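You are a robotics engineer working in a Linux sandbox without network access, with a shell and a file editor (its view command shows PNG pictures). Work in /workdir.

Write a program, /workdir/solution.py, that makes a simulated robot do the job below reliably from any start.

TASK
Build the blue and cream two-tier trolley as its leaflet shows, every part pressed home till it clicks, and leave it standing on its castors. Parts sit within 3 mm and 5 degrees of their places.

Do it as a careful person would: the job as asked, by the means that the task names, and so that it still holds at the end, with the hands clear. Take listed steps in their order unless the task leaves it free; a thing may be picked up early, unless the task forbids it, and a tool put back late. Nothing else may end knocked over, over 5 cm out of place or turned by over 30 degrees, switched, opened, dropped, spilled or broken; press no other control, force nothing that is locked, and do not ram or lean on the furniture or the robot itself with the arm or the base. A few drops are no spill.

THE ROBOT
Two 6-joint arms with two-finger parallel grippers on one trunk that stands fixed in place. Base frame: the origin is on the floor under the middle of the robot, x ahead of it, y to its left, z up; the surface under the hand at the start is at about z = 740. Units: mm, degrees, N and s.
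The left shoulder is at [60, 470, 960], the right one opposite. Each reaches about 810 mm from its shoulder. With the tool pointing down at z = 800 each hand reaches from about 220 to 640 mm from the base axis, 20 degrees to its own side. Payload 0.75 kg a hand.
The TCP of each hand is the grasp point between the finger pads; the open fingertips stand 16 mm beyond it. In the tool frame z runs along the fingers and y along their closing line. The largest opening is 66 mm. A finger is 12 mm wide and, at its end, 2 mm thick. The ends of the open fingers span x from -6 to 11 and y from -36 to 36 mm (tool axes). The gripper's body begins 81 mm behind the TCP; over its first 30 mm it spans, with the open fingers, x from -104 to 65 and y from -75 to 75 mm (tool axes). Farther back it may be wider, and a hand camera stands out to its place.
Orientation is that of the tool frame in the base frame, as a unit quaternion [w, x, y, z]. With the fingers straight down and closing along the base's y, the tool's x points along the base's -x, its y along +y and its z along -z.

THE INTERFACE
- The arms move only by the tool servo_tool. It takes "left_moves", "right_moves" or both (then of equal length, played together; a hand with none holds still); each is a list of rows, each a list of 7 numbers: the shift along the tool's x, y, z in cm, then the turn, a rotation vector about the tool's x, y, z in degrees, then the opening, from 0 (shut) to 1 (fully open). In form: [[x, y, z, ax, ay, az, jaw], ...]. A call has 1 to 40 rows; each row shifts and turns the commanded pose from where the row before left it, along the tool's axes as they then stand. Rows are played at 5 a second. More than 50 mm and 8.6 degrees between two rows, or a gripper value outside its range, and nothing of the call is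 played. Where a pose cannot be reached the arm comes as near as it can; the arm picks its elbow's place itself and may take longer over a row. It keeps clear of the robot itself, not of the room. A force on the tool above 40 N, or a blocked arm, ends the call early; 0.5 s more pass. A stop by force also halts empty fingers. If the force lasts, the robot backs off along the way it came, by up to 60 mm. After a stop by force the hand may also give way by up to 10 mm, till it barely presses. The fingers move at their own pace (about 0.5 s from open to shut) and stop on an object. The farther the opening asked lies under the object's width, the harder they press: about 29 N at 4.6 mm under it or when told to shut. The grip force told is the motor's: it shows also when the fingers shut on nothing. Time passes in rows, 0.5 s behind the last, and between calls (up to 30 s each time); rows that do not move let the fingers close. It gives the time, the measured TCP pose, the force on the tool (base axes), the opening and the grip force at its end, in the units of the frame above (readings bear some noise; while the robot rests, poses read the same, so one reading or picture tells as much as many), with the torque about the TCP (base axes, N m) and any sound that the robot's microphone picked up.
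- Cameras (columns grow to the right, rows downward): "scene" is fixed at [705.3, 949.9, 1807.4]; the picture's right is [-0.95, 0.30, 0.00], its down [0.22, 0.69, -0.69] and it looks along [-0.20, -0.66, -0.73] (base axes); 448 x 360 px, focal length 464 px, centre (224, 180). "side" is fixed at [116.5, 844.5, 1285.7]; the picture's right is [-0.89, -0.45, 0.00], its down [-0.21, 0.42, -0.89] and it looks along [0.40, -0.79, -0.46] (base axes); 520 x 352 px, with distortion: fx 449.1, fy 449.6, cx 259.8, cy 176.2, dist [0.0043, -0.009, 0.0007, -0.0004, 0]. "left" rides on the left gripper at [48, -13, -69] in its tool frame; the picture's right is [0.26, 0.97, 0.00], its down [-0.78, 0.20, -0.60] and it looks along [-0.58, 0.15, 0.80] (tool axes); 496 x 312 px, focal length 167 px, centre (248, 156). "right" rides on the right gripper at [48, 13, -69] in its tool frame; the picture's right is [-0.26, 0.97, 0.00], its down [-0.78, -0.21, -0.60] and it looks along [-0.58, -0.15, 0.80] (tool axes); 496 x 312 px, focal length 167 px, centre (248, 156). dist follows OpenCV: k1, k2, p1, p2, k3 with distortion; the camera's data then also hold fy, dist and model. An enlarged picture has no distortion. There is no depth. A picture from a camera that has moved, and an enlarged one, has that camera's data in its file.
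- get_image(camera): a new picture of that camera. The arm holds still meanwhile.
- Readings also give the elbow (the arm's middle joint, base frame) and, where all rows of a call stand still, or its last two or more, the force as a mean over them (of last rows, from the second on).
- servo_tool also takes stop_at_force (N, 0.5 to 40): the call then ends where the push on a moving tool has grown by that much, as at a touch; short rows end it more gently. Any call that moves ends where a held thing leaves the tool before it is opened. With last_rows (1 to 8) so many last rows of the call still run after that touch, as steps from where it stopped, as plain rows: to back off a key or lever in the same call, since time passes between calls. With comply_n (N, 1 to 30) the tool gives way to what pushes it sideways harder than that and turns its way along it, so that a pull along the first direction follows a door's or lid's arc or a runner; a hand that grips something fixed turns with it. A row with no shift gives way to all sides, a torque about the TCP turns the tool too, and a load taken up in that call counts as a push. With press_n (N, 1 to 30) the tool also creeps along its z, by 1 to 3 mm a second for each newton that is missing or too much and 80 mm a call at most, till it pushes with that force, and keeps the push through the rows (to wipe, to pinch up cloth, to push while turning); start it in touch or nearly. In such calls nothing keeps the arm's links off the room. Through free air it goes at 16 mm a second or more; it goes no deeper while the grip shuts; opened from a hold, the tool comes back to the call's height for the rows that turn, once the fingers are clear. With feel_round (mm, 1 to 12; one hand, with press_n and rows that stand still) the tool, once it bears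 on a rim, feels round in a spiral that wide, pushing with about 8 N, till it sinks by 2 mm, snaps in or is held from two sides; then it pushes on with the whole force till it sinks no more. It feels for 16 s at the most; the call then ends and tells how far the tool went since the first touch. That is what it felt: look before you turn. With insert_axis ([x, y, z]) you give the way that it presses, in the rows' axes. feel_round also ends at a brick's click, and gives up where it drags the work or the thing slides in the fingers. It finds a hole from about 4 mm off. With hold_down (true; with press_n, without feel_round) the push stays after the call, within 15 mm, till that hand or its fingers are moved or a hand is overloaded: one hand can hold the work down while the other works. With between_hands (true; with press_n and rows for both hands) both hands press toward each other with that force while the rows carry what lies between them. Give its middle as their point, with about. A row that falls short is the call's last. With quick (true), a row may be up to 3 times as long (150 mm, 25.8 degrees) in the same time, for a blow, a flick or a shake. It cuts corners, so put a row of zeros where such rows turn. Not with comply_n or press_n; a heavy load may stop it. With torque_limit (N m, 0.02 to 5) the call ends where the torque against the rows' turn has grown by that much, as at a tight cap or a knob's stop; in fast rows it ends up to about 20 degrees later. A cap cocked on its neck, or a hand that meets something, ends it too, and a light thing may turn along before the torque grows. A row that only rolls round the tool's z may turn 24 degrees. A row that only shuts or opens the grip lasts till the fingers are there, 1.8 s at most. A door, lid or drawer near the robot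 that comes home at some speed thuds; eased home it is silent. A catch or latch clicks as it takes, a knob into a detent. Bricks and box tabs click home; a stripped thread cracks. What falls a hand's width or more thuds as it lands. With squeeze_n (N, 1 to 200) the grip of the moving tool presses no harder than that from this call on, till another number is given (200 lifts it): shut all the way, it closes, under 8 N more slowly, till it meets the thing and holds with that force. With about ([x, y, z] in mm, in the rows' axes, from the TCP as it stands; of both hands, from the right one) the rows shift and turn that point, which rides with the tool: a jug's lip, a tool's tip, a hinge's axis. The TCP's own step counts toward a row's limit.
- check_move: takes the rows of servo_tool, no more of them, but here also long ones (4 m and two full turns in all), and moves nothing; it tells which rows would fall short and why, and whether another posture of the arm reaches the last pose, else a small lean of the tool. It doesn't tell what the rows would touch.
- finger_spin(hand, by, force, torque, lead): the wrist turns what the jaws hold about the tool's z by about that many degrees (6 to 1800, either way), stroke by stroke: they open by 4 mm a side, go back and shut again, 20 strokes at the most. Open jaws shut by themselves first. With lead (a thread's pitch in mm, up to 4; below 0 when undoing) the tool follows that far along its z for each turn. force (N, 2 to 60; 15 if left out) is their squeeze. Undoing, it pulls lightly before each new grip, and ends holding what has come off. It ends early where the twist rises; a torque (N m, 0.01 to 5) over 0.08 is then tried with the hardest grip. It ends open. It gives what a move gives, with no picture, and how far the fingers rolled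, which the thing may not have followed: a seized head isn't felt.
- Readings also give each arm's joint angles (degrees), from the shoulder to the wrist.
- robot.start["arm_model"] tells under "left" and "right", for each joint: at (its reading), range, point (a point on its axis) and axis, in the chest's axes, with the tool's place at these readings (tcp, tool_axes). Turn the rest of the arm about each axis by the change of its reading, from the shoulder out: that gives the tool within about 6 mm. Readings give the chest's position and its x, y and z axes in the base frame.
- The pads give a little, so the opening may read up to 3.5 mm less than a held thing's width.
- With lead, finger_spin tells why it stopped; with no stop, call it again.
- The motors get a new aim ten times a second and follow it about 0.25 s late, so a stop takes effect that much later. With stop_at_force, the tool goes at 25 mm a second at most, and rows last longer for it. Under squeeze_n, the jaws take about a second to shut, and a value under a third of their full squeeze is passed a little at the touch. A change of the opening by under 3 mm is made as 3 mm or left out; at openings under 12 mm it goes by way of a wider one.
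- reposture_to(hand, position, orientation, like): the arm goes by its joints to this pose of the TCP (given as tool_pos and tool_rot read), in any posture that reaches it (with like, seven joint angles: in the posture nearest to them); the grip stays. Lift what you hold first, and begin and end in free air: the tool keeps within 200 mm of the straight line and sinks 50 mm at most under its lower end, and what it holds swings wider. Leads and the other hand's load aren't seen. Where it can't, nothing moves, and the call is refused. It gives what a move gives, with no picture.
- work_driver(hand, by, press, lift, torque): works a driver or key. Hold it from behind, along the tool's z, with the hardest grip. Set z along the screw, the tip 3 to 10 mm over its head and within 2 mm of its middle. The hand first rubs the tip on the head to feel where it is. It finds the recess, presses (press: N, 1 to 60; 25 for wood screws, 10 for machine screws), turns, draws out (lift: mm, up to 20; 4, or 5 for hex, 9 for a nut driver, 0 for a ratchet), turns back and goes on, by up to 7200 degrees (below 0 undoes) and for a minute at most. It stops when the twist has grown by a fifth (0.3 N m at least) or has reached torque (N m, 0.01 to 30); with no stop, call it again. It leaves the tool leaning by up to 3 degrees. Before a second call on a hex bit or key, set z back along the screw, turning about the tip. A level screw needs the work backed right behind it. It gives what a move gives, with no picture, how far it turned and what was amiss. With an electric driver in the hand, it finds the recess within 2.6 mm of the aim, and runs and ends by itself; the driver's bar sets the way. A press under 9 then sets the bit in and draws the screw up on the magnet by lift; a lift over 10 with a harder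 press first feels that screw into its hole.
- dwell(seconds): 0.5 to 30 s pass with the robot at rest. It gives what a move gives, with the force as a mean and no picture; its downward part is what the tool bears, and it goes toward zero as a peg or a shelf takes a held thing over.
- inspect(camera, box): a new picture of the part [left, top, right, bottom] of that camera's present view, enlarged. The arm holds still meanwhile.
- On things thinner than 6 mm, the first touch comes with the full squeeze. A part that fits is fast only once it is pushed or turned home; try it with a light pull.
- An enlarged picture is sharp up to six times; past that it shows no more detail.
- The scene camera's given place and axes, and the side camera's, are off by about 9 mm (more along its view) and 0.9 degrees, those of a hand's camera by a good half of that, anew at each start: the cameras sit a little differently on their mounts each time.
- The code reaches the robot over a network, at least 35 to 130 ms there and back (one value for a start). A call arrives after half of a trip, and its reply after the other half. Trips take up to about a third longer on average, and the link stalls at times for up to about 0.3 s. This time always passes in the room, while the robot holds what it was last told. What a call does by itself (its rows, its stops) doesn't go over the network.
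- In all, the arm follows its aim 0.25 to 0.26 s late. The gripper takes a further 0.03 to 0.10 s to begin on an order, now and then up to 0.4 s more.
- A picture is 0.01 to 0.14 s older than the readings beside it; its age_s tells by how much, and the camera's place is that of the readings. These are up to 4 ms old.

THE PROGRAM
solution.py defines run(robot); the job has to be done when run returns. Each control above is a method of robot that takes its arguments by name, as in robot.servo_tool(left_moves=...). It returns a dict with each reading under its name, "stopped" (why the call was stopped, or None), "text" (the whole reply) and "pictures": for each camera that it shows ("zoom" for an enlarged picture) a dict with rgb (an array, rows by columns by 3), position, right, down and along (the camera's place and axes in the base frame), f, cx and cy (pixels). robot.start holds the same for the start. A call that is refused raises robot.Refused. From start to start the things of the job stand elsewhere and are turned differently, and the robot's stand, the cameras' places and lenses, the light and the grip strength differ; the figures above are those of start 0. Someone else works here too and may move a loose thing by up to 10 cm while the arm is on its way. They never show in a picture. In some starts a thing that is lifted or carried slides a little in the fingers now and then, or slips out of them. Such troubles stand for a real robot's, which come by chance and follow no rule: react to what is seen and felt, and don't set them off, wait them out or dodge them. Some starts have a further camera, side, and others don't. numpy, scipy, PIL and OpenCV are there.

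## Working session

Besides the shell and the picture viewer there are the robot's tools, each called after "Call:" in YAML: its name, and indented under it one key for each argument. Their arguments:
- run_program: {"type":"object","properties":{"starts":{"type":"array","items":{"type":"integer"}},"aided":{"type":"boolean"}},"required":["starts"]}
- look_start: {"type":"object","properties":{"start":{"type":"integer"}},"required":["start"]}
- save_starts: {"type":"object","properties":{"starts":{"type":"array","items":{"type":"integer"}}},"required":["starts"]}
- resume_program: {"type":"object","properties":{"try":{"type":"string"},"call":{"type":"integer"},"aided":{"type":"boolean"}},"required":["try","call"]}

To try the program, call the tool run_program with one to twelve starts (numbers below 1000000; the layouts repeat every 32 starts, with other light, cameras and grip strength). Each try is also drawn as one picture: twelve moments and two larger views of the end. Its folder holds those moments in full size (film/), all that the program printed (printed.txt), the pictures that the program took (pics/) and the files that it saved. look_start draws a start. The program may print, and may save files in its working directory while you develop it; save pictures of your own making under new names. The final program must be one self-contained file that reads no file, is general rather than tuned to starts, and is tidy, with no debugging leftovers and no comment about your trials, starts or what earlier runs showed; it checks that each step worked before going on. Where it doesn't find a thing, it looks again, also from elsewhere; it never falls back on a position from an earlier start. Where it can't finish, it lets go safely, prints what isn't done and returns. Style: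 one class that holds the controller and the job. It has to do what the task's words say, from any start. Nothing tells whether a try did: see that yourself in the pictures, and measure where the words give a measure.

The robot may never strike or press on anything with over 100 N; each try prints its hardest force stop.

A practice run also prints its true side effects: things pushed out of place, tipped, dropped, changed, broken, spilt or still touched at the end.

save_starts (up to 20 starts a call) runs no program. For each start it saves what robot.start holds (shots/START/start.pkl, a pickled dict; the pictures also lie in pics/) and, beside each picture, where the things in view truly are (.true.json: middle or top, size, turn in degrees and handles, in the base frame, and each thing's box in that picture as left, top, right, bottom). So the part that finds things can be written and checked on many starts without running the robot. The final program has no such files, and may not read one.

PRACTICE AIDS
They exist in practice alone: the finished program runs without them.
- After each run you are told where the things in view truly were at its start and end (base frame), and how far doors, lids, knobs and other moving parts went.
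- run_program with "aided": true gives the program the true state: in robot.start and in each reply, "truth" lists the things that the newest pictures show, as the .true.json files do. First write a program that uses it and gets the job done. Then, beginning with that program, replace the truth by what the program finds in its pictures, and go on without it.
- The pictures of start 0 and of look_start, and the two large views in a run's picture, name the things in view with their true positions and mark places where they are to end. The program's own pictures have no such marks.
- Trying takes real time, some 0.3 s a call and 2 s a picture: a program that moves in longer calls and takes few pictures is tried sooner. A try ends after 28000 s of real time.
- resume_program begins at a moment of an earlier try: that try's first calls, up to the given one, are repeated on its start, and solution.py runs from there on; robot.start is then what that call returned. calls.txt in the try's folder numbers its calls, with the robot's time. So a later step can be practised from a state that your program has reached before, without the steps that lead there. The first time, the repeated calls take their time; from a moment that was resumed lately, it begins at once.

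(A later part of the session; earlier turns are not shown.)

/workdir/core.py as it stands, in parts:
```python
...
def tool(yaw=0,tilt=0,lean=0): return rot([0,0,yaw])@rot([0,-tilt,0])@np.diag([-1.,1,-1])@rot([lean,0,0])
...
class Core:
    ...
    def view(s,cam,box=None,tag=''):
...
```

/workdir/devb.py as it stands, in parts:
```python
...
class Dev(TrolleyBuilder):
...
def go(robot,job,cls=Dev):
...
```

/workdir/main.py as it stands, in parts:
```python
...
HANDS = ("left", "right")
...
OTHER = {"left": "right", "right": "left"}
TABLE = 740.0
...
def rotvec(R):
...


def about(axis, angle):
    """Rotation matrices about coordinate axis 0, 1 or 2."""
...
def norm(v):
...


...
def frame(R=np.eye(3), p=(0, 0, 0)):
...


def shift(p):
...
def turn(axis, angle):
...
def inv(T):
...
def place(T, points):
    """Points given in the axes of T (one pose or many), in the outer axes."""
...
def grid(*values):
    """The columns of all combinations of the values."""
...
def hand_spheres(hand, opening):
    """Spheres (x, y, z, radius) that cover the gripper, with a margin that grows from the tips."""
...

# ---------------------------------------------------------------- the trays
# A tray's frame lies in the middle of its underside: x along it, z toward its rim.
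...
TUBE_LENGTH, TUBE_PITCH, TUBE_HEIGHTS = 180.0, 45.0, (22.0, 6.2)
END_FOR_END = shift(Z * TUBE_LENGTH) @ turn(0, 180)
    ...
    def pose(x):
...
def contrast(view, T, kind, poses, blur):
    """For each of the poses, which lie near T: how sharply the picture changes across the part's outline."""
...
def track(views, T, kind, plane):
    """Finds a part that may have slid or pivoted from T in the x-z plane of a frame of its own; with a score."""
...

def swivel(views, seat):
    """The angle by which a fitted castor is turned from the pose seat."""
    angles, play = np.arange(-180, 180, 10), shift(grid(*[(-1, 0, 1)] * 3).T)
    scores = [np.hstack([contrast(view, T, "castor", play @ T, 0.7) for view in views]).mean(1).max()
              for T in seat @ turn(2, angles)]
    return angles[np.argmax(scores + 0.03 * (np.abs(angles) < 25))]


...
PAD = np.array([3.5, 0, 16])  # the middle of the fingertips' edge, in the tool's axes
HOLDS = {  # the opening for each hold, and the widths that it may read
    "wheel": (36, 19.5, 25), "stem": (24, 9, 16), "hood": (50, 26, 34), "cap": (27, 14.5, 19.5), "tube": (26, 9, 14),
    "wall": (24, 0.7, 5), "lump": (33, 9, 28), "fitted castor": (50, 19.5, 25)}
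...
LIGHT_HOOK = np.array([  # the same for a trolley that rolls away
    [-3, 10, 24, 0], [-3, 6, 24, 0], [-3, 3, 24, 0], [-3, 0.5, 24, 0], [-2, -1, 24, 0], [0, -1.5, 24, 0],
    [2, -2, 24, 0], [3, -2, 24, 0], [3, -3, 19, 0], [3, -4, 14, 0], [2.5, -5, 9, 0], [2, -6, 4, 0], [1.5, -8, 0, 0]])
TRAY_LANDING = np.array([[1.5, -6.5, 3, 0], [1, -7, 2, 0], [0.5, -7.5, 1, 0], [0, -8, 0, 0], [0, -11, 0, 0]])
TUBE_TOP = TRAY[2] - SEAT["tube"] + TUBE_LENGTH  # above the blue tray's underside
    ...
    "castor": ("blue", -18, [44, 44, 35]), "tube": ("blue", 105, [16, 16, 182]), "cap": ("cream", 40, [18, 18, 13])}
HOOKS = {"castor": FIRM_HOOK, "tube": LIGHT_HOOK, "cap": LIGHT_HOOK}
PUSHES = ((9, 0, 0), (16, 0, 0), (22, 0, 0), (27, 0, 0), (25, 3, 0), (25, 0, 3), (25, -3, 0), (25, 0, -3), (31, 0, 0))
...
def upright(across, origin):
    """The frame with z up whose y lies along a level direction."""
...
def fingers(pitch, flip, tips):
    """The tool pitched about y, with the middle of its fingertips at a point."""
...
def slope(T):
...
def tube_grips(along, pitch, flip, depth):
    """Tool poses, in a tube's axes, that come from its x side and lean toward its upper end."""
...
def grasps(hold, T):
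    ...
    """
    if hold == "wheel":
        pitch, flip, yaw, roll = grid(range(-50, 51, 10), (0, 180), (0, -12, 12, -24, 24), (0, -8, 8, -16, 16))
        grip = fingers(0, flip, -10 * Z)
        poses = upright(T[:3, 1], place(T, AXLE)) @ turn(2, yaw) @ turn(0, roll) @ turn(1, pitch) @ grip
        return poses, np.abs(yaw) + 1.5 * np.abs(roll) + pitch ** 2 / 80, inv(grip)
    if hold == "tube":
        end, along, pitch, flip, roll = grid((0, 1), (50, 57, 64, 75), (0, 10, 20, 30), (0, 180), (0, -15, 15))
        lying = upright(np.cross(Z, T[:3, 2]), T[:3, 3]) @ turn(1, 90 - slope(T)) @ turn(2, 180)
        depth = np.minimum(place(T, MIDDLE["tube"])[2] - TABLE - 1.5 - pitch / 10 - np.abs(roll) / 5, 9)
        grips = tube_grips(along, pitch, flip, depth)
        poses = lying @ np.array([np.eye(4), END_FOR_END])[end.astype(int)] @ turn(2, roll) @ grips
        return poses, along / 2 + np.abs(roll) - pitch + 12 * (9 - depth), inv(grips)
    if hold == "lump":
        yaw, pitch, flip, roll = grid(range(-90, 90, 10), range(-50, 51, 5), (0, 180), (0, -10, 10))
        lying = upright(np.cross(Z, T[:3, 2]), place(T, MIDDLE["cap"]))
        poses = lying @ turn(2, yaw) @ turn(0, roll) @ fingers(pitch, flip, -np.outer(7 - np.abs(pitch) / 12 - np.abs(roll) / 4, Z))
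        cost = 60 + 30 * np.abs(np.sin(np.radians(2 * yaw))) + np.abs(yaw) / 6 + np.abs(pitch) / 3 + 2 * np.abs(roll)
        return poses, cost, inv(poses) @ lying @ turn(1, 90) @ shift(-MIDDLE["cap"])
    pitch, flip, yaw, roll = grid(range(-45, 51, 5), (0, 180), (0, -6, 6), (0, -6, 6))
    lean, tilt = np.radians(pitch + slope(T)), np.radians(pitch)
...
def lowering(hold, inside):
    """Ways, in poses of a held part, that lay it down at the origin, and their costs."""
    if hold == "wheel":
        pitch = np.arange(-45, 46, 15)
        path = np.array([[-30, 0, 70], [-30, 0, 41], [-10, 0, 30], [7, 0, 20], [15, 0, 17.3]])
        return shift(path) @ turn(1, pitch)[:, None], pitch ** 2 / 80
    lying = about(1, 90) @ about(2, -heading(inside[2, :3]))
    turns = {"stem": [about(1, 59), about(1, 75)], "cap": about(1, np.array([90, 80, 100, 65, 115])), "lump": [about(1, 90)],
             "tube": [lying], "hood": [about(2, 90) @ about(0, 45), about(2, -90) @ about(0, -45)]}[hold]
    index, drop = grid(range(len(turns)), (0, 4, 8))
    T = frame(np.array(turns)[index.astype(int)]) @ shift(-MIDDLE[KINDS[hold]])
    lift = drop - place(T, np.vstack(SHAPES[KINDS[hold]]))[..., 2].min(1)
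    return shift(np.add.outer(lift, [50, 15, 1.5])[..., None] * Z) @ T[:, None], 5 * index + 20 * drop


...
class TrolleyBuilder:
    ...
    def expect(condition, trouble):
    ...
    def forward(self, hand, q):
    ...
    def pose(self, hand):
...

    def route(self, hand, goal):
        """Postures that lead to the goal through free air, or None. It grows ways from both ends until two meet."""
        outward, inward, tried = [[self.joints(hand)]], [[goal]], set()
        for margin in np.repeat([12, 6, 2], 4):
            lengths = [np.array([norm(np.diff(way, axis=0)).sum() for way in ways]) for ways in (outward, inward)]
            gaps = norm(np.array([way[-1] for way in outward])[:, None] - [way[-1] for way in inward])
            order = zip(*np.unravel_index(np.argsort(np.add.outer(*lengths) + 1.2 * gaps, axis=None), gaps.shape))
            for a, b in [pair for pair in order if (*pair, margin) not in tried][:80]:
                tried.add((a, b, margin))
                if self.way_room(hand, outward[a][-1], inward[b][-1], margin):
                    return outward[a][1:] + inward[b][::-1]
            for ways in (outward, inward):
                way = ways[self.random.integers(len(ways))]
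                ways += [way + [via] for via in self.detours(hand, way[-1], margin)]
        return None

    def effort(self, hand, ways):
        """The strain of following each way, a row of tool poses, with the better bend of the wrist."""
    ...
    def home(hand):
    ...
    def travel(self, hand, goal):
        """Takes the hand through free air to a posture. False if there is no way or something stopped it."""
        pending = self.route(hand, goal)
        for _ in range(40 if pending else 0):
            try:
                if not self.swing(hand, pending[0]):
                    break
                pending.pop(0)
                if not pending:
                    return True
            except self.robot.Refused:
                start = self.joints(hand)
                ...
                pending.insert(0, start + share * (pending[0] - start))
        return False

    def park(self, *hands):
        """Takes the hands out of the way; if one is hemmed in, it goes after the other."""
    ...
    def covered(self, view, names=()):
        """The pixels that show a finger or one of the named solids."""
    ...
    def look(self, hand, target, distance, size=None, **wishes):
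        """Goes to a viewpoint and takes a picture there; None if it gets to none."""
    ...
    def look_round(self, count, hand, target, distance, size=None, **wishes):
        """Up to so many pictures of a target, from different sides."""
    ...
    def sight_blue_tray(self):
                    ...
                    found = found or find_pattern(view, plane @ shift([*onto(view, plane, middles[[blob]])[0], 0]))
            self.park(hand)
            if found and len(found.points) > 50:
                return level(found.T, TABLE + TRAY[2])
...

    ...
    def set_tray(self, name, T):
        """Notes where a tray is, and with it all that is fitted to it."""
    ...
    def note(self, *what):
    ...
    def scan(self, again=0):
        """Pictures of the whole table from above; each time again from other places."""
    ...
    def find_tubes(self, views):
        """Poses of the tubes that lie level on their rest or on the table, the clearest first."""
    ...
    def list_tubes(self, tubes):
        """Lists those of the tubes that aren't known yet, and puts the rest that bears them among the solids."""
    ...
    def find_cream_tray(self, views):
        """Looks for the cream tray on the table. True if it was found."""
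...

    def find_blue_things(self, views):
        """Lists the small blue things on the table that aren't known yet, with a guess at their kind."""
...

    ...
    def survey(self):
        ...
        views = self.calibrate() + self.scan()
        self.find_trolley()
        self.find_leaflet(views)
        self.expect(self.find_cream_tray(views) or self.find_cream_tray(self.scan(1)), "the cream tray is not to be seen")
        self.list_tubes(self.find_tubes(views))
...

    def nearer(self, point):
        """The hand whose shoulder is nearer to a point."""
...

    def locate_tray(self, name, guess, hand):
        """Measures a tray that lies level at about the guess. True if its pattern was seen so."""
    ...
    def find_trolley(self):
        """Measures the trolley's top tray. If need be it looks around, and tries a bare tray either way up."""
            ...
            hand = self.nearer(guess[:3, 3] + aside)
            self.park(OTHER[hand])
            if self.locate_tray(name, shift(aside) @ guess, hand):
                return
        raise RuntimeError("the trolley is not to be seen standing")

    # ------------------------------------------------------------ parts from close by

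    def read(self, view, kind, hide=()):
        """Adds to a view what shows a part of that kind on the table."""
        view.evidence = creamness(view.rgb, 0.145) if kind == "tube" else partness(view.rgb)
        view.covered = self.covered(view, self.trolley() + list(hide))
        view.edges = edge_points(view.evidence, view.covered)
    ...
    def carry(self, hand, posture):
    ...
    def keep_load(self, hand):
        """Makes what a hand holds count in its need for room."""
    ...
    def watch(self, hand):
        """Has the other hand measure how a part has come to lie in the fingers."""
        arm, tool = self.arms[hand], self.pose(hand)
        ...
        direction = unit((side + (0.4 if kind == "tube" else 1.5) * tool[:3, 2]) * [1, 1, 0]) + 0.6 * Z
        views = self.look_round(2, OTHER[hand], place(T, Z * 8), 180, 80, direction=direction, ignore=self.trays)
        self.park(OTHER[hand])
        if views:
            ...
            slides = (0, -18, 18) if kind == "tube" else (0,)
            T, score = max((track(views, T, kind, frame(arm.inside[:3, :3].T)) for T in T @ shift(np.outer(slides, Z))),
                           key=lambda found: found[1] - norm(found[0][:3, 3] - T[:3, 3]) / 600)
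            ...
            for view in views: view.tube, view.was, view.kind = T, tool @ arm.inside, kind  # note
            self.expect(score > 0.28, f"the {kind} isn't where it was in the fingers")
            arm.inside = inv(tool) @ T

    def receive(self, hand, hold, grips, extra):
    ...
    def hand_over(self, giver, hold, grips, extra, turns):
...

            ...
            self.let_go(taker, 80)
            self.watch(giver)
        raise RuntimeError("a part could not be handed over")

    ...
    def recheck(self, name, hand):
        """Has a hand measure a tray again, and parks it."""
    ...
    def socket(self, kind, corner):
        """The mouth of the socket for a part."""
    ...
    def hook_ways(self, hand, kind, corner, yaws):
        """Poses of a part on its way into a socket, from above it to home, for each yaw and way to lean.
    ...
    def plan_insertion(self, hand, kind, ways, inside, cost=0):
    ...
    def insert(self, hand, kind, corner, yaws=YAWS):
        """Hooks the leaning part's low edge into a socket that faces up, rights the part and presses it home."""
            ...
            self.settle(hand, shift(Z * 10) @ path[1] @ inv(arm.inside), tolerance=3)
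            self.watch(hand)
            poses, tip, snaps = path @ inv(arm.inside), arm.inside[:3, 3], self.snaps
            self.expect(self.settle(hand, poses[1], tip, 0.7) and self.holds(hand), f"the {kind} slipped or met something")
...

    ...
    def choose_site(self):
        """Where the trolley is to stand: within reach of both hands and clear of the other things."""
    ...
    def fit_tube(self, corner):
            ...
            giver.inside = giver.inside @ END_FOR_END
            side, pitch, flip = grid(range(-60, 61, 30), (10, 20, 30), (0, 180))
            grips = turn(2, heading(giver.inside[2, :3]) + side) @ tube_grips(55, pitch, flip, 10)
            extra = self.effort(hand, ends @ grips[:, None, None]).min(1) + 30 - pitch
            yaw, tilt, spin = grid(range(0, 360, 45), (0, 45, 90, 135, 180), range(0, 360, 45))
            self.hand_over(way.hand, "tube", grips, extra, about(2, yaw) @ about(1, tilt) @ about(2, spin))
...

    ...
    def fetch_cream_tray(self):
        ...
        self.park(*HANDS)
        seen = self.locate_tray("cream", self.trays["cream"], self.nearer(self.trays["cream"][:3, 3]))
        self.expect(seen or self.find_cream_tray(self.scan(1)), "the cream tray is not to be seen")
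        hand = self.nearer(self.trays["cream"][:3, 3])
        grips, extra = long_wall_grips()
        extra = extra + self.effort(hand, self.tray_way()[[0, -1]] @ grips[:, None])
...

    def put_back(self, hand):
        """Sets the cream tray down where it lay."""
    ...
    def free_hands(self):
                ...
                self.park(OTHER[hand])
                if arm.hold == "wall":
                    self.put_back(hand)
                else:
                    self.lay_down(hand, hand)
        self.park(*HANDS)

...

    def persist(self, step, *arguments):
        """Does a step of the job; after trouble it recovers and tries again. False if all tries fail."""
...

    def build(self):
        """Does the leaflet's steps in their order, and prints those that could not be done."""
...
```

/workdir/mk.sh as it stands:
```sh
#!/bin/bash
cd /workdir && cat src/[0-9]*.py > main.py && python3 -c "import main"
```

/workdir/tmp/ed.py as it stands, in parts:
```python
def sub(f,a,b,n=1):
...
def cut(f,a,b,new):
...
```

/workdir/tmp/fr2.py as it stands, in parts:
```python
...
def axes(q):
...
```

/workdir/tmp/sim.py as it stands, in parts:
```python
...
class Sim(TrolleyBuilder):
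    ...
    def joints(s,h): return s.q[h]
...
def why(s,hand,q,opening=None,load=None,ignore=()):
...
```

```bash
cd /workdir; cp -r src src_055; ./py - <<'E'
from ed import *
# A: hooks
sub('30','''TRAY_LANDING =''','''CAP_HOOK = np.array([
    [-3, 10, 22, 0], [-3, 6, 22, 0], [-3, 3, 22, 0], [-3, 0.5, 22, 1], [-2, -1, 22, 2], [0, -1.5, 22, 2.5], [2, -2, 22, 2.5],
    [3, -2, 22, 2.5], [3, -3, 17, 2.5], [3, -4, 12, 2.5], [3, -5, 8, 2.5], [3, -6, 4, 2.5], [3, -8, 0, 2.5]])
TRAY_LANDING =''')
sub('30','"cap": LIGHT_HOOK}','"cap": CAP_HOOK}')
# B
cut('70','''            self.park(hand)
            self.recheck(tray, OTHER[hand])''','''            poses, tip, snaps''','''            self.park(OTHER[hand])
            ways = self.hook_ways(hand, kind, corner, yaws)
            cost = 22 * (np.arange(len(ways)) >= len(yaws)) + 8 * attempt * self.random.random(len(ways))
            way = self.plan_insertion(hand, kind, ways, arm.inside, cost)
            self.expect(way, f"a {kind}'s socket can't be reached")
            self.note("insert", kind, corner, way.index, way.cost, way.q[-1])
            self.carry(hand, way.q[0])
            self.expect(self.locate_tray(tray, self.trays[tray], OTHER[hand]), f"the {tray} tray is not to be seen")
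            self.watch(hand)
            mouth, path = self.socket(kind, corner), self.hook_ways(hand, kind, corner, yaws)[way.index]
''')
# C
sub('10','''# ---------------------------------------------------------------- the trays''','''def hands_gap(hand, poses):
    """The gap between a shut hand and the other, a little open, at each of some poses in its axes."""
    own, other = hand_spheres(hand, 12), hand_spheres(OTHER[hand], 26)
    return (norm(place(poses, other[:, :3])[:, :, None] - own[:, :3]) - other[:, 3:] - own[:, 3]).min((1, 2))


# ---------------------------------------------------------------- the trays''')
sub('70','''side, pitch, flip = grid(range(-60, 61, 30), (10, 20, 30), (0, 180))''','''side, along, pitch, flip = grid(range(-60, 61, 30), (45, 55), (10, 20, 30), (0, 180))''')
sub('70','tube_grips(55, pitch, flip, 10)','tube_grips(along, pitch, flip, 10)')
sub('70','''            extra = self.effort(hand, ends @ grips[:, None, None]).min(1) + 30 - pitch
''','''            extra = (self.effort(hand, ends @ grips[:, None, None]).min(1) + 30 - pitch + (55 - along) / 2
                     + 6 * np.maximum(10 - hands_gap(way.hand, giver.inside @ grips), 0))
''')
# D
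sub('30','"tube": (26, 9, 14)','"tube": (26, 5.5, 14)')
sub('30','(0, 4, 8))\n    T = frame(np.array(turns)','(0, 4, 8, 16, 32))\n    T = frame(np.array(turns)')
sub('30','''def swivel(''','''def slipped(view, T, grip):
    """How far a tube has slid from T through fingers at the pose grip, and its pose then."""
    deeper, pivot = grid(range(-3, 4), range(-25, 26))
    play, held, found = grip @ frame(about(1, pivot), np.outer(deeper, Z)) @ inv(grip), (inv(T) @ grip)[2, 3], []
    for slide in (s for s in range(-180, 181, 10) if 0 < held - s < TUBE_LENGTH):
        start = T @ shift(Z * slide)
        scores = (contrast(view, start, "tube", play @ start, 1) - 0.2).sum(1)
        found.append((scores.max() - abs(slide) / 15, slide, play[scores.argmax()] @ start))
    return max(found, key=lambda option: option[0])[1:]


def swivel(''')
sub('70','''        views = self.look_round(2, OTHER[hand], place(T, Z * 8), 180, 80, direction=direction, ignore=self.trays)
''','''        if kind == "tube" and (view := self.look(OTHER[hand], tool[:3, 3], 220, direction=direction, ignore=self.trays)):
            view.covered = self.covered(view)
            slide, moved = slipped(view, T, tool @ shift(PAD / 2))
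            self.note("slide", slide, rotvec((inv(tool) @ moved @ inv(arm.inside))[:3, :3]))
            view.tube, view.was, view.kind, view.tool = moved, T, kind, tool  # note
            T = moved if abs(slide) > 15 or norm(moved[:3, 2] - T[:3, 2]) > 0.12 else T
        views = self.look_round(2, OTHER[hand], place(T, Z * 8), 180, 80, direction=direction, ignore=self.trays)
''')
sub('70','''            T, score = max((track(views, T, kind, frame(arm.inside[:3, :3].T)) for T in''','''            T, score = max((track(views, T, kind, frame(T[:3, :3].T @ tool[:3, :3])) for T in''')
sub('70','''            self.expect(score > 0.28, f"the {kind} isn't where it was in the fingers")
            arm.inside = inv(tool) @ T
''','''            if score < 0.28:
                return False
            arm.inside = inv(tool) @ T
            self.keep_load(hand)
        return True
''')
sub('70','''"""Has the other hand measure how a part has come to lie in the fingers."""''','''"""Has the other hand measure how a part has come to lie in the fingers. False if it isn't to be made out."""''')
sub('70','''            self.watch(giver)
''','''            self.expect(self.watch(giver), "a part isn't where it was in the fingers")
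''')
sub('70','''            self.watch(hand)
            mouth''','''            self.expect(self.watch(hand), f"the {kind} isn't where it was in the fingers")
            mouth''')
sub('70','''                if arm.hold == "wall":
                    self.put_back(hand)
                else:
''','''                if arm.hold == "tube":
                    self.watch(hand)
                if arm.hold == "wall":
                    self.put_back(hand)
                else:
''')
# E
cut('30','''        lying = upright(np.cross(Z, T[:3, 2]), T[:3, 3]) @ turn(1, 90 - slope(T)) @ turn(2, 180)''','''        return poses, along / 2''','''        lying = (upright(np.cross(Z, T[:3, 2]), T[:3, 3]) @ turn(1, 90 - slope(T)) @ turn(2, 180)
                 @ np.array([np.eye(4), END_FOR_END])[end.astype(int)])
        height = lying[:, 2, 3] + along * lying[:, 2, 2] - TABLE
        depth = np.minimum(height - 1.5 - pitch / 10 - np.abs(roll) / 5, 9)
        grips = tube_grips(along, pitch, flip, depth)
        poses = lying @ turn(2, roll) @ grips
''')
# H
sub('60','''    def nearer(self, point):''','''    def take_stock(self):
        """Looks where the trolley and the loose parts now are."""
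        self.find_trolley()
        self.park(*HANDS)
        if not self.stacked:
            self.refind_cream_tray()
            self.park(*HANDS)
        views = self.scan(1)
        self.find_blue_things(views)
        self.list_tubes(self.find_tubes(views))

    def nearer(self, point):''')
sub('60','''    def find_blue_things(self, views):''','''    def refind_cream_tray(self):
        seen = self.locate_tray("cream", self.trays["cream"], self.nearer(self.trays["cream"][:3, 3]))
        self.expect(seen or self.find_cream_tray(self.scan(1)), "the cream tray is not to be seen")

    def find_blue_things(self, views):''')
cut('70','''        seen = self.locate_tray("cream", self.trays["cream"]''','''        hand = self.nearer(self.trays["cream"][:3, 3])
        grips''','''        self.refind_cream_tray()
''')
cut('70','''            self.find_trolley()
            if self.stacked:
                self.fitted["cap"]''','''    def persist''','''            self.take_stock()
        if self.stacked:
            self.fitted["cap"] = set(filter(self.capped, range(4)))
            self.set_tray("cream", self.trays["cream"])

''')
sub('70','''        self.find_trolley()
        self.site = self.choose_site()
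        stuck, tray''','''        self.take_stock()
        self.site = self.choose_site()
        stuck, tray''')
E
cat tmp/ed.py 2>/dev/null || cat py; ./mk.sh; sed -n '/def insert/,/raise Runt/p' main.py; cat sims.sh; cat rep.sh; wc -l tmp/sim.py
```

```text
def sub(f,a,b,n=1):
    f='/workdir/src/'+[x for x in __import__('os').listdir('/workdir/src') if x.startswith(f)][0]
    s=open(f).read(); assert s.count(a)>=1,(f,a); assert n==0 or s.count(a)==1,('many',a); open(f,'w').write(s.replace(a,b))
def cut(f,a,b,new):
    "replace from the start of a up to (not including) b"
    f='/workdir/src/'+[x for x in __import__('os').listdir('/workdir/src') if x.startswith(f)][0]
    s=open(f).read(); assert s.count(a)==1,(f,a,s.count(a)); i=s.index(a); j=s.index(b,i+1) if b else len(s); open(f,'w').write(s[:i]+new+s[j:])
    def insert(self, hand, kind, corner, yaws=YAWS):
        """Hooks the leaning part's low edge into a socket that faces up, rights the part and presses it home."""
        arm, tray = self.arms[hand], FITTED[kind][0]
        for attempt in range(4):
            self.park(OTHER[hand])
            ways = self.hook_ways(hand, kind, corner, yaws)
            cost = 22 * (np.arange(len(ways)) >= len(yaws)) + 8 * attempt * self.random.random(len(ways))
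            way = self.plan_insertion(hand, kind, ways, arm.inside, cost)
            self.expect(way, f"a {kind}'s socket can't be reached")
            self.note("insert", kind, corner, way.index, way.cost, way.q[-1])
            self.carry(hand, way.q[0])
            self.expect(self.locate_tray(tray, self.trays[tray], OTHER[hand]), f"the {tray} tray is not to be seen")
            self.watch(hand)
            mouth, path = self.socket(kind, corner), self.hook_ways(hand, kind, corner, yaws)[way.index]
            poses, tip, snaps = path @ inv(arm.inside), arm.inside[:3, 3], self.snaps
            self.expect(self.settle(hand, poses[1], tip, 0.7) and self.holds(hand), f"the {kind} slipped or met something")
            self.follow({hand: poses[2:-1]}, np.outer(HOOKS[kind][1:, 3], -Z), tip)
            gone = place(self.pose(hand), tip) - mouth
            self.note("hooked", gone, self.width(hand))
            along = shift(gone * [1, 1, 0])
            if self.snaps > snaps or gone[2] < -4.5 and self.push({hand: along @ poses[-1]}, tip):
                self.fitted[kind].add(corner)
                self.relays.clear()
                self.set_tray(tray, along @ self.trays[tray])
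                return self.let_go(hand)
            self.swing(hand, self.joints(hand))
            self.glide({hand: shift(Z * (mouth[2] + 35 - place(self.pose(hand), tip)[2])) @ self.pose(hand)}, 5)
        raise RuntimeError(f"a {kind} didn't click")
export OMP_NUM_THREADS=1; cd /workdir; (./py tmp/sim.py 0 1 2 3 4 5 6 7 8 9 > tmp/s1.txt 2>&1 &  ./py tmp/sim.py 10 11 12 13 14 15 16 17 18 19 > tmp/s2.txt 2>&1; wait); cat tmp/s1.txt tmp/s2.txt | cut -c1-200
#!/bin/bash
# rep.sh RUN [regex] [width]
for d in /workdir/runs/$1_start*; do echo "== $(basename $d)"; grep -E "${2:-TROUBLE|Error|real}" $d/notes.txt | cut -c1-${3:-110}; done
120 tmp/sim.pyTraceback (most recent call last):
  File "<stdin>", line 22, in <module>
  File "/workdir/tmp/ed.py", line 3, in sub
    s=open(f).read(); assert s.count(a)>=1,(f,a); assert n==0 or s.count(a)==1,('many',a); open(f,'w').write(s.replace(a,b))
                             ^^^^^^^^^^^^^
AssertionError: ('/workdir/src/10_math.py', '# ---------------------------------------------------------------- the trays')
```

```bash
cd /workdir; head -3 src/20_pattern.py; ./py - <<'E'
from ed import *
sub('20','''# ---------------------------------------------------------------- the trays''','''def hands_gap(hand, poses):
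    """The gap between a shut hand and the other, a little open, at each of some poses in its axes."""
    own, other = hand_spheres(hand, 12), hand_spheres(OTHER[hand], 26)
    return (norm(place(poses, other[:, :3])[:, :, None] - own[:, :3]) - other[:, 3:] - own[:, 3]).min((1, 2))


# ---------------------------------------------------------------- the trays''')
sub('70','''side, pitch, flip = grid(range(-60, 61, 30), (10, 20, 30), (0, 180))''','''side, along, pitch, flip = grid(range(-60, 61, 30), (45, 55), (10, 20, 30), (0, 180))''')
sub('70','tube_grips(55, pitch, flip, 10)','tube_grips(along, pitch, flip, 10)')
sub('70','''            extra = self.effort(hand, ends @ grips[:, None, None]).min(1) + 30 - pitch
''','''            extra = (self.effort(hand, ends @ grips[:, None, None]).min(1) + 30 - pitch + (55 - along) / 2
                     + 6 * np.maximum(10 - hands_gap(way.hand, giver.inside @ grips), 0))
''')
# D
sub('30','"tube": (26, 9, 14)','"tube": (26, 5.5, 14)')
sub('30','(0, 4, 8))\n    T = frame(np.array(turns)','(0, 4, 8, 16, 32))\n    T = frame(np.array(turns)')
sub('30','''def swivel(''','''def slipped(view, T, grip):
    """How far a tube has slid from T through fingers at the pose grip, and its pose then."""
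    deeper, pivot = grid(range(-3, 4), range(-25, 26))
    play, held, found = grip @ frame(about(1, pivot), np.outer(deeper, Z)) @ inv(grip), (inv(T) @ grip)[2, 3], []
    for slide in (s for s in range(-180, 181, 10) if 0 < held - s < TUBE_LENGTH):
        start = T @ shift(Z * slide)
        scores = (contrast(view, start, "tube", play @ start, 1) - 0.2).sum(1)
        found.append((scores.max() - abs(slide) / 15, slide, play[scores.argmax()] @ start))
    return max(found, key=lambda option: option[0])[1:]


def swivel(''')
sub('70','''        views = self.look_round(2, OTHER[hand], place(T, Z * 8), 180, 80, direction=direction, ignore=self.trays)
''','''        if kind == "tube" and (view := self.look(OTHER[hand], tool[:3, 3], 220, direction=direction, ignore=self.trays)):
            view.covered = self.covered(view)
            slide, moved = slipped(view, T, tool @ shift(PAD / 2))
            self.note("slide", slide, rotvec((inv(tool) @ moved @ inv(arm.inside))[:3, :3]))
            view.tube, view.was, view.kind, view.tool = moved, T, kind, tool  # note
            T = moved if abs(slide) > 15 or norm(moved[:3, 2] - T[:3, 2]) > 0.12 else T
        views = self.look_round(2, OTHER[hand], place(T, Z * 8), 180, 80, direction=direction, ignore=self.trays)
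''')
sub('70','''            T, score = max((track(views, T, kind, frame(arm.inside[:3, :3].T)) for T in''','''            T, score = max((track(views, T, kind, frame(T[:3, :3].T @ tool[:3, :3])) for T in''')
sub('70','''            self.expect(score > 0.28, f"the {kind} isn't where it was in the fingers")
            arm.inside = inv(tool) @ T
''','''            if score < 0.28:
                return False
            arm.inside = inv(tool) @ T
            self.keep_load(hand)
        return True
''')
sub('70','''"""Has the other hand measure how a part has come to lie in the fingers."""''','''"""Has the other hand measure how a part has come to lie in the fingers. False if it isn't to be made out."""''')
sub('70','''            self.watch(giver)
''','''            self.expect(self.watch(giver), "a part isn't where it was in the fingers")
''')
sub('70','''            self.watch(hand)
            mouth''','''            self.expect(self.watch(hand), f"the {kind} isn't where it was in the fingers")
            mouth''')
sub('70','''                if arm.hold == "wall":
                    self.put_back(hand)
                else:
''','''                if arm.hold == "tube":
                    self.watch(hand)
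                if arm.hold == "wall":
                    self.put_back(hand)
                else:
''')
# E
cut('30','''        lying = upright(np.cross(Z, T[:3, 2]), T[:3, 3]) @ turn(1, 90 - slope(T)) @ turn(2, 180)''','''        return poses, along / 2''','''        lying = (upright(np.cross(Z, T[:3, 2]), T[:3, 3]) @ turn(1, 90 - slope(T)) @ turn(2, 180)
                 @ np.array([np.eye(4), END_FOR_END])[end.astype(int)])
        height = lying[:, 2, 3] + along * lying[:, 2, 2] - TABLE
        depth = np.minimum(height - 1.5 - pitch / 10 - np.abs(roll) / 5, 9)
        grips = tube_grips(along, pitch, flip, depth)
        poses = lying @ turn(2, roll) @ grips
''')
# H
sub('60','''    def nearer(self, point):''','''    def take_stock(self):
        """Looks where the trolley and the loose parts now are."""
        self.find_trolley()
        self.park(*HANDS)
        if not self.stacked:
            self.refind_cream_tray()
            self.park(*HANDS)
        views = self.scan(1)
        self.find_blue_things(views)
        self.list_tubes(self.find_tubes(views))

    def nearer(self, point):''')
sub('60','''    def find_blue_things(self, views):''','''    def refind_cream_tray(self):
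        seen = self.locate_tray("cream", self.trays["cream"], self.nearer(self.trays["cream"][:3, 3]))
        self.expect(seen or self.find_cream_tray(self.scan(1)), "the cream tray is not to be seen")

    def find_blue_things(self, views):''')
cut('70','''        seen = self.locate_tray("cream", self.trays["cream"]''','''        hand = self.nearer(self.trays["cream"][:3, 3])
        grips''','''        self.refind_cream_tray()
''')
cut('70','''            self.find_trolley()
            if self.stacked:
                self.fitted["cap"]''','''    def persist''','''            self.take_stock()
        if self.stacked:
            self.fitted["cap"] = set(filter(self.capped, range(4)))
            self.set_tray("cream", self.trays["cream"])

''')
sub('70','''        self.find_trolley()
        self.site = self.choose_site()
        stuck, tray''','''        self.take_stock()
        self.site = self.choose_site()
        stuck, tray''')
E
./mk.sh; cat tmp/sim.py
```

```text
# ---------------------------------------------------------------- the trays
# A tray's frame lies in the middle of its underside: x along it, z toward its rim.
# offline ideal-robot harness: python3 tmp/sim.py [-v] layouts...
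import sys; sys.path.insert(0,'/workdir')
from devb import *
import main,json,glob
V='-v' in sys.argv
LEAF={0:(150,0),1:(144,-48),2:(125,-15),4:(158,22),5:(160,48),6:(150,3),13:(150,-12),19:(148,20)}
def truth(n):
    L={}
    for f in glob.glob('/workdir/shots/%d/pics/*.true.json'%n):
        for t in json.load(open(f))['things']: L[(t['name'],tuple(np.round(t['centre'],0)))]=t
    return list(L.values())
main.agreement=lambda *a:1
main.find_pattern=lambda *a:None
main.track=lambda v,T,k,p:(T,1)
main.support=lambda *a:1
main.swivel=lambda *a:0
main.find_pattern=lambda v,g:Record(T=g,points=[0]*99,lead=5)
main.print=lambda *a:0
class Sim(TrolleyBuilder):
    def __init__(s,n):
        class R: start=pickle.load(open('/workdir/shots/0/start.pkl','rb')); Refused=KeyError
        super().__init__(R); s.n=n; s.q={h:s.home(h) for h in HANDS}; s.log=[]; s.moves=0
    def note(s,*a):
        l=' '.join(str(round(float(x),1) if isinstance(x,(float,np.floating)) else x.round().astype(int) if isinstance(x,np.ndarray) else x) for x in a); s.log.append(l)
        if V and a[0] not in('took','last look','watch','handed','hooked','depths','CLICK','taker'): print('   ',l)
    def mark(s,*a): pass
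    def survey(s):
        L=truth(s.n); get=lambda n:[t for t in L if t['name']==n]
        x0,y0,_=get('blue trolley tray')[0]['centre']; s.set_tray('blue',frame(about(2,90)@about(0,180),[x0,y0,774]))
        t=get('cream trolley tray')[0]; s.set_tray('cream',frame(about(2,t['yaw']),[*t['centre'][:2],740]))
        dx,dy=LEAF.get(s.n,(135,0)); s.solids['leaflet']=box(shift([x0+dx,y0+dy,740])@turn(1,22)@shift([100,0,150]),[200,445,380])
        for name,p in(('cap strip',(x0-180,y0-40)),('castor block',(x0-155,y0+310))): z=BLOCKS[name][1]; s.solids[name]=box(frame(about(2,90),[*p,740+z[2]/2]),z)
        s.world=[]
        for t in get('blue castor'):
            try: T=castor_truth(L,np.array(t['centre'])); assert norm(place(T,Z*9)-t['centre'])<3
            except Exception: T=frame(about(2,t['yaw']+90)@about(1,59),t['centre'])@shift(-Z*9)
            s.register('castor',place(T,MIDDLE['castor']),T)
        for t in get('blue end cap'): T=frame(about(2,t['yaw']+90)@about(1,90),t['centre'])@shift(-Z*11); s.register('cap',place(T,MIDDLE['cap']),T)
        tubes=[frame(about(2,(t['yaw']+180)%180-90)@about(1,90),t['centre'])@shift(-Z*90) for t in get('cream tube')]
        s.find_tubes=lambda *a:tubes; s.list_tubes([])
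        s.spots=flat(grid(np.arange(x0-250+35,620,10),np.arange(-400,y0+460,10)).T,TABLE)
        s.site=s.choose_site(); s.count={k:sum(p.kind==k for p in s.parts.values()) for k in SHAPES}
    def joints(s,h): return s.q[h]
    def width(s,h): a=s.arms[h]; return a.opening or (np.mean(HOLDS[a.hold][1:]) if a.hold else 0)
    def swing(s,h,q): s.q[h]=q; return True
    def call(s,*a,**k): return True
    def follow(s,paths,*a,**k):
        for h,P in paths.items():
            for T in P:
                q=s.inverse(h,T); s.expect(not np.isnan(q).any(),'out of reach in '+sys._getframe(2).f_code.co_name)
                if np.abs(q-s.q[h]).max()>40: s.note('JUMP',sys._getframe(1).f_code.co_name,sys._getframe(2).f_code.co_name,h,s.q[h],q)
                s.q[h]=q
        return True
    def settle(s,h,T,*a,**k): return s.glide({h:T})
    def push(s,*a,**k): s.snaps+=1; return True
    def picture(s,h,*a,**k): return Record(T=s.pose(h)@s.arms[h].eye)
    def covered(s,*a): pass
    def read(s,v,*a): return v
    def scan(s,*a): return []
    def find_blue_things(s,*a): pass
    def watch_tray(s,h): return s.pose(h)@s.arms[h].inside
    def measure(s,name,hand):
        p=s.parts[name]; s.expect(s.look_round(3,hand,p.point,160,120,ignore=[name]),'no view of part %s'%p.point); return name
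    def find_tube(s): return min(s.loose('tube'),key=lambda n:norm(s.parts[n].point-s.trays['blue'][:3,3]))
    def let_go(s,hands,back=45):
        if hands in HANDS and s.arms[hands].inside is not None: s.left=s.pose(hands)@s.arms[hands].inside; s.left_hold=s.arms[hands].hold
        super().let_go(hands,back)
    def register(s,kind,point,T=None):
        if T is None:
            s.moves+=1; yaw=heading(s.left[:3,2])
            if kind=='cap': T=frame(about(2,yaw)@about(1,90),[*point[:2],749.1])@shift(-MIDDLE[kind])
            else:
                yaw=float([l for l in s.log if l.startswith('lay')][-1].split(']')[1].split()[0]); T=frame(about(2,yaw)@about(1,59))@shift(-MIDDLE[kind]); T=shift([*point[:2],740-place(T,np.vstack(SHAPES[kind]))[:,2].min()])@T
        return super().register(kind,point,T)
    def persist(s,step,*a): s.step=(step.__name__,*a); step(*a); return True
if __name__=='__main__':
  for n in [int(a) for a in sys.argv[1:] if a!='-v'] or range(20):
    s=Sim(n); t0=time.time()
    try: s.build(); r='ok'
    except (RuntimeError,ValueError) as e: r='FAIL %s %s | %s'%(s.step,e,s.log[-1][:90] if s.log else '')
    print(n,r,'moves',s.moves,'stuck',sum(l.startswith('grasps') and l.endswith('[]') for l in s.log),'jumps',sum('JUMP' in l for l in s.log),'%.0fs'%(time.time()-t0),flush=True)
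def why(s,hand,q,opening=None,load=None,ignore=()):
    "the tightest (gap, solid, sphere index, pose index) of postures q"
    c,r=s.body(hand,np.atleast_2d(q),opening,load); out=[]
    S=dict(s.solids); S['table']=box(shift([500,0,TABLE-503]),[3000,3000,1000])
    for n,b in S.items():
        if n not in ignore: d=box_distance(b,c)-r; i=np.unravel_index(d.argmin(),d.shape); out.append((round(d.min(),1),n,int(i[1]),int(i[0])))
    if 'arm' not in ignore:
        o,z=s.body(OTHER[hand],s.joints(OTHER[hand])); d=norm(c[:,:,None]-o)-z-r[:,None]-25; out.append((round(d.min(),1),'arm'))
    return [(float(a),*b) for a,*b in sorted(out)[:2]]
class Why(Sim):
    def plan(s,hand,ways,cost=0,margin=0,**room):
        w=super().plan(hand,ways,cost,margin,**room)
        if w is None:
            arm=s.arms[hand]; q=np.concatenate([unchain(inv(arm.base)@ways,f)-arm.offsets for f in(1,-1)])
            c=np.tile(cost+np.zeros(len(ways)),2)+strain(q).max(1); ok=np.isfinite(c); ok2=ok&~(np.abs(q-np.roll(q,1,1))[:,1:]>50).any((1,2))
            g=np.array([s.room(hand,x,**room).min() for x in q[ok2][:600]])
            s.whys.append((sys._getframe(1).f_code.co_name,hand,'n',len(q),'reach',int((~np.isnan(q).any((1,2))).sum()),'strain',int(ok.sum()),int(ok2.sum()),len(g) and why(s,hand,q[ok2][g.argmax()],**room)))
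        return w
    def route(s,hand,goal):
        try: return super().route(hand,goal)
        except RuntimeError: s.whys.append(('route',sys._getframe(2).f_code.co_name,s.joints(hand).round(),why(s,hand,s.joints(hand)),goal.round(),why(s,hand,goal))); raise
def explain(n,k=1):
    s=Why(n); s.whys=[]
    try: s.build(); print(n,'ok')
    except (RuntimeError,ValueError) as e:
        print(n,s.step,e,'site',s.site is not None and s.site[:2,3])
        for w in s.whys[-k:]: print('    ',*w)
    return s
def plan_view(s,k=.5):
    im=np.full((int(620*k),int(1300*k),3),255,np.uint8); uv=lambda p:np.c_[(620-p[:,1])*k,(800-p[:,0])*k].astype(np.int32)
    for n,b in s.solids.items():
        if n in HANDS or n=='platform': continue
        c=corners(b); 
        if n=='leaflet': c=place(b.T,[[-100,y*b.half[1],z] for y in(1,-1) for z in(-150,-140)])
        col=(200,0,0) if n.startswith('blue') else (0,0,255) if n in s.parts and s.parts[n].kind=='cap' else (0,140,0) if n in s.parts and s.parts[n].kind=='castor' else (90,90,90)
        cv2.polylines(im,[cv2.convexHull(uv(c))],True,col,1)
    if s.site is not None: cv2.polylines(im,[cv2.convexHull(uv(corners(tray_box(s.site))))],True,(255,0,255),1)
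    for h in HANDS: cv2.circle(im,tuple(uv(s.arms[h].shoulder[None])[0].tolist()),int(650*k),(200,200,200),1)
    cv2.putText(im,str(getattr(s,'n','')),(5,20),0,.6,(0,0,0)); return im
```

```bash
cd /workdir; sed -i 's/s.find_tubes=lambda \*a:tubes; s.list_tubes(\[\])/s.find_tubes=lambda *a:[]; s.list_tubes(tubes)/; s/^main.support=lambda \*a:1/main.support=lambda *a:1\nmain.slipped=lambda v,T,g:(0,T)/' tmp/sim.py
cat > solution.py <<'E'
import sys; sys.path.insert(0,'/workdir')
from devb import *
def run(robot): go(robot,Dev.build,Dev)
E
time bash sims.sh
```

```text
0 ok moves 5 stuck 0 jumps 0 9s
1 ok moves 7 stuck 0 jumps 0 9s
2 ok moves 7 stuck 0 jumps 0 9s
3 ok moves 4 stuck 0 jumps 0 9s
4 ok moves 9 stuck 3 jumps 0 11s
5 ok moves 5 stuck 0 jumps 0 8s
6 ok moves 6 stuck 0 jumps 0 9s
7 ok moves 6 stuck 1 jumps 0 9s
8 ok moves 7 stuck 0 jumps 0 10s
9 ok moves 7 stuck 0 jumps 0 8s
10 ok moves 4 stuck 0 jumps 0 7s
11 FAIL ('fit_cap', 0) the left hand lost its load or met something | insert cap 0 21 13.6 [-54   5 136 -13 -46   8] moves 5 stuck 0 jumps 0 13s
12 ok moves 5 stuck 1 jumps 0 9s
13 ok moves 7 stuck 1 jumps 0 10s
14 ok moves 4 stuck 0 jumps 0 8s
15 ok moves 5 stuck 0 jumps 0 9s
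16 ok moves 6 stuck 0 jumps 0 10s
17 ok moves 8 stuck 0 jumps 0 9s
18 ok moves 6 stuck 0 jumps 0 12s
19 ok moves 7 stuck 4 jumps 0 10s
real	1m38.246s
user	3m3.555s
sys	0m3.757s
```

```bash
cd /workdir; ./py - <<'E'
from sim import *
class W(Sim):
    def route(s,hand,goal):
        r=super().route(hand,goal)
        if r is None: print('route',hand,sys._getframe(2).f_code.co_name,s.joints(hand).round(),why(s,hand,s.joints(hand)),s.pose(hand)[:3,3].round(),goal.round(),why(s,hand,goal),s.forward(hand,goal)[:3,3].round(),s.forward(hand,goal)[:3,2])
        return r
s=W(11)
try: s.build()
except Exception as e: print(e); print('\n'.join(s.log[-6:])); print(s.trays['blue'][:3,3])
E
```

```text
route left carry [-59.  35.  87.   2.  65. -40.] [(1.7, 'cream', 67, 0), (6.1, 'blue tube 0', 66, 0)] [292.  86. 814.] [-54.  11. 136.  -9. -75.   3.] [(37.1, 'cream', 70, 0), (43.1, 'blue tube 0', 65, 0)] [ 359.  109. 1048.] [ 0.68 -0.67  0.29]
the left hand lost its load or met something
hooked [-2 -2 -8] 17.0
tray cream 99 [448 -41 961] [0 0 1] 90.0
last look cap 1 1 64.4 [-59  41  88   2  58 -41]
took cap [np.float64(17.0)]
lift [2, 13, 10]
insert cap 0 21 13.6 [-54   5 136 -13 -46   8]
[448.33 -41.48 775.1 ]
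```

```bash
cd /workdir; ./py - <<'E'
from ed import *
sub('50','''    def route(self, hand, goal):
        """Postures that lead to the goal through free air, or None. It grows ways from both ends until two meet."""
        outward, inward, tried = [[self.joints(hand)]], [[goal]], set()''','''    def route(self, hand, start, goal):
        """Postures that lead to the goal through free air, or None. It grows ways from both ends until two meet."""
        outward, inward, tried = [[start]], [[goal]], set()''')
sub('50','''        pending = self.route(hand, goal)
''','''        pending = self.route(hand, self.joints(hand), goal)
        if not pending:
            legs = [self.route(hand, self.joints(hand), self.home(hand)), self.route(hand, self.home(hand), goal)]
            pending = all(legs) and legs[0] + legs[1]
''')
E
sed -i 's/def route(s,hand,goal):/def route(s,hand,start,goal):/; s/super().route(hand,goal)/super().route(hand,start,goal)/' tmp/sim.py; ./mk.sh; ./py tmp/sim.py 11
```

```text
11 FAIL ('fit_cap', 0) the left hand lost its load or met something | insert cap 0 21 13.6 [-54   5 136 -13 -46   8] moves 5 stuck 0 jumps 0 17s
```

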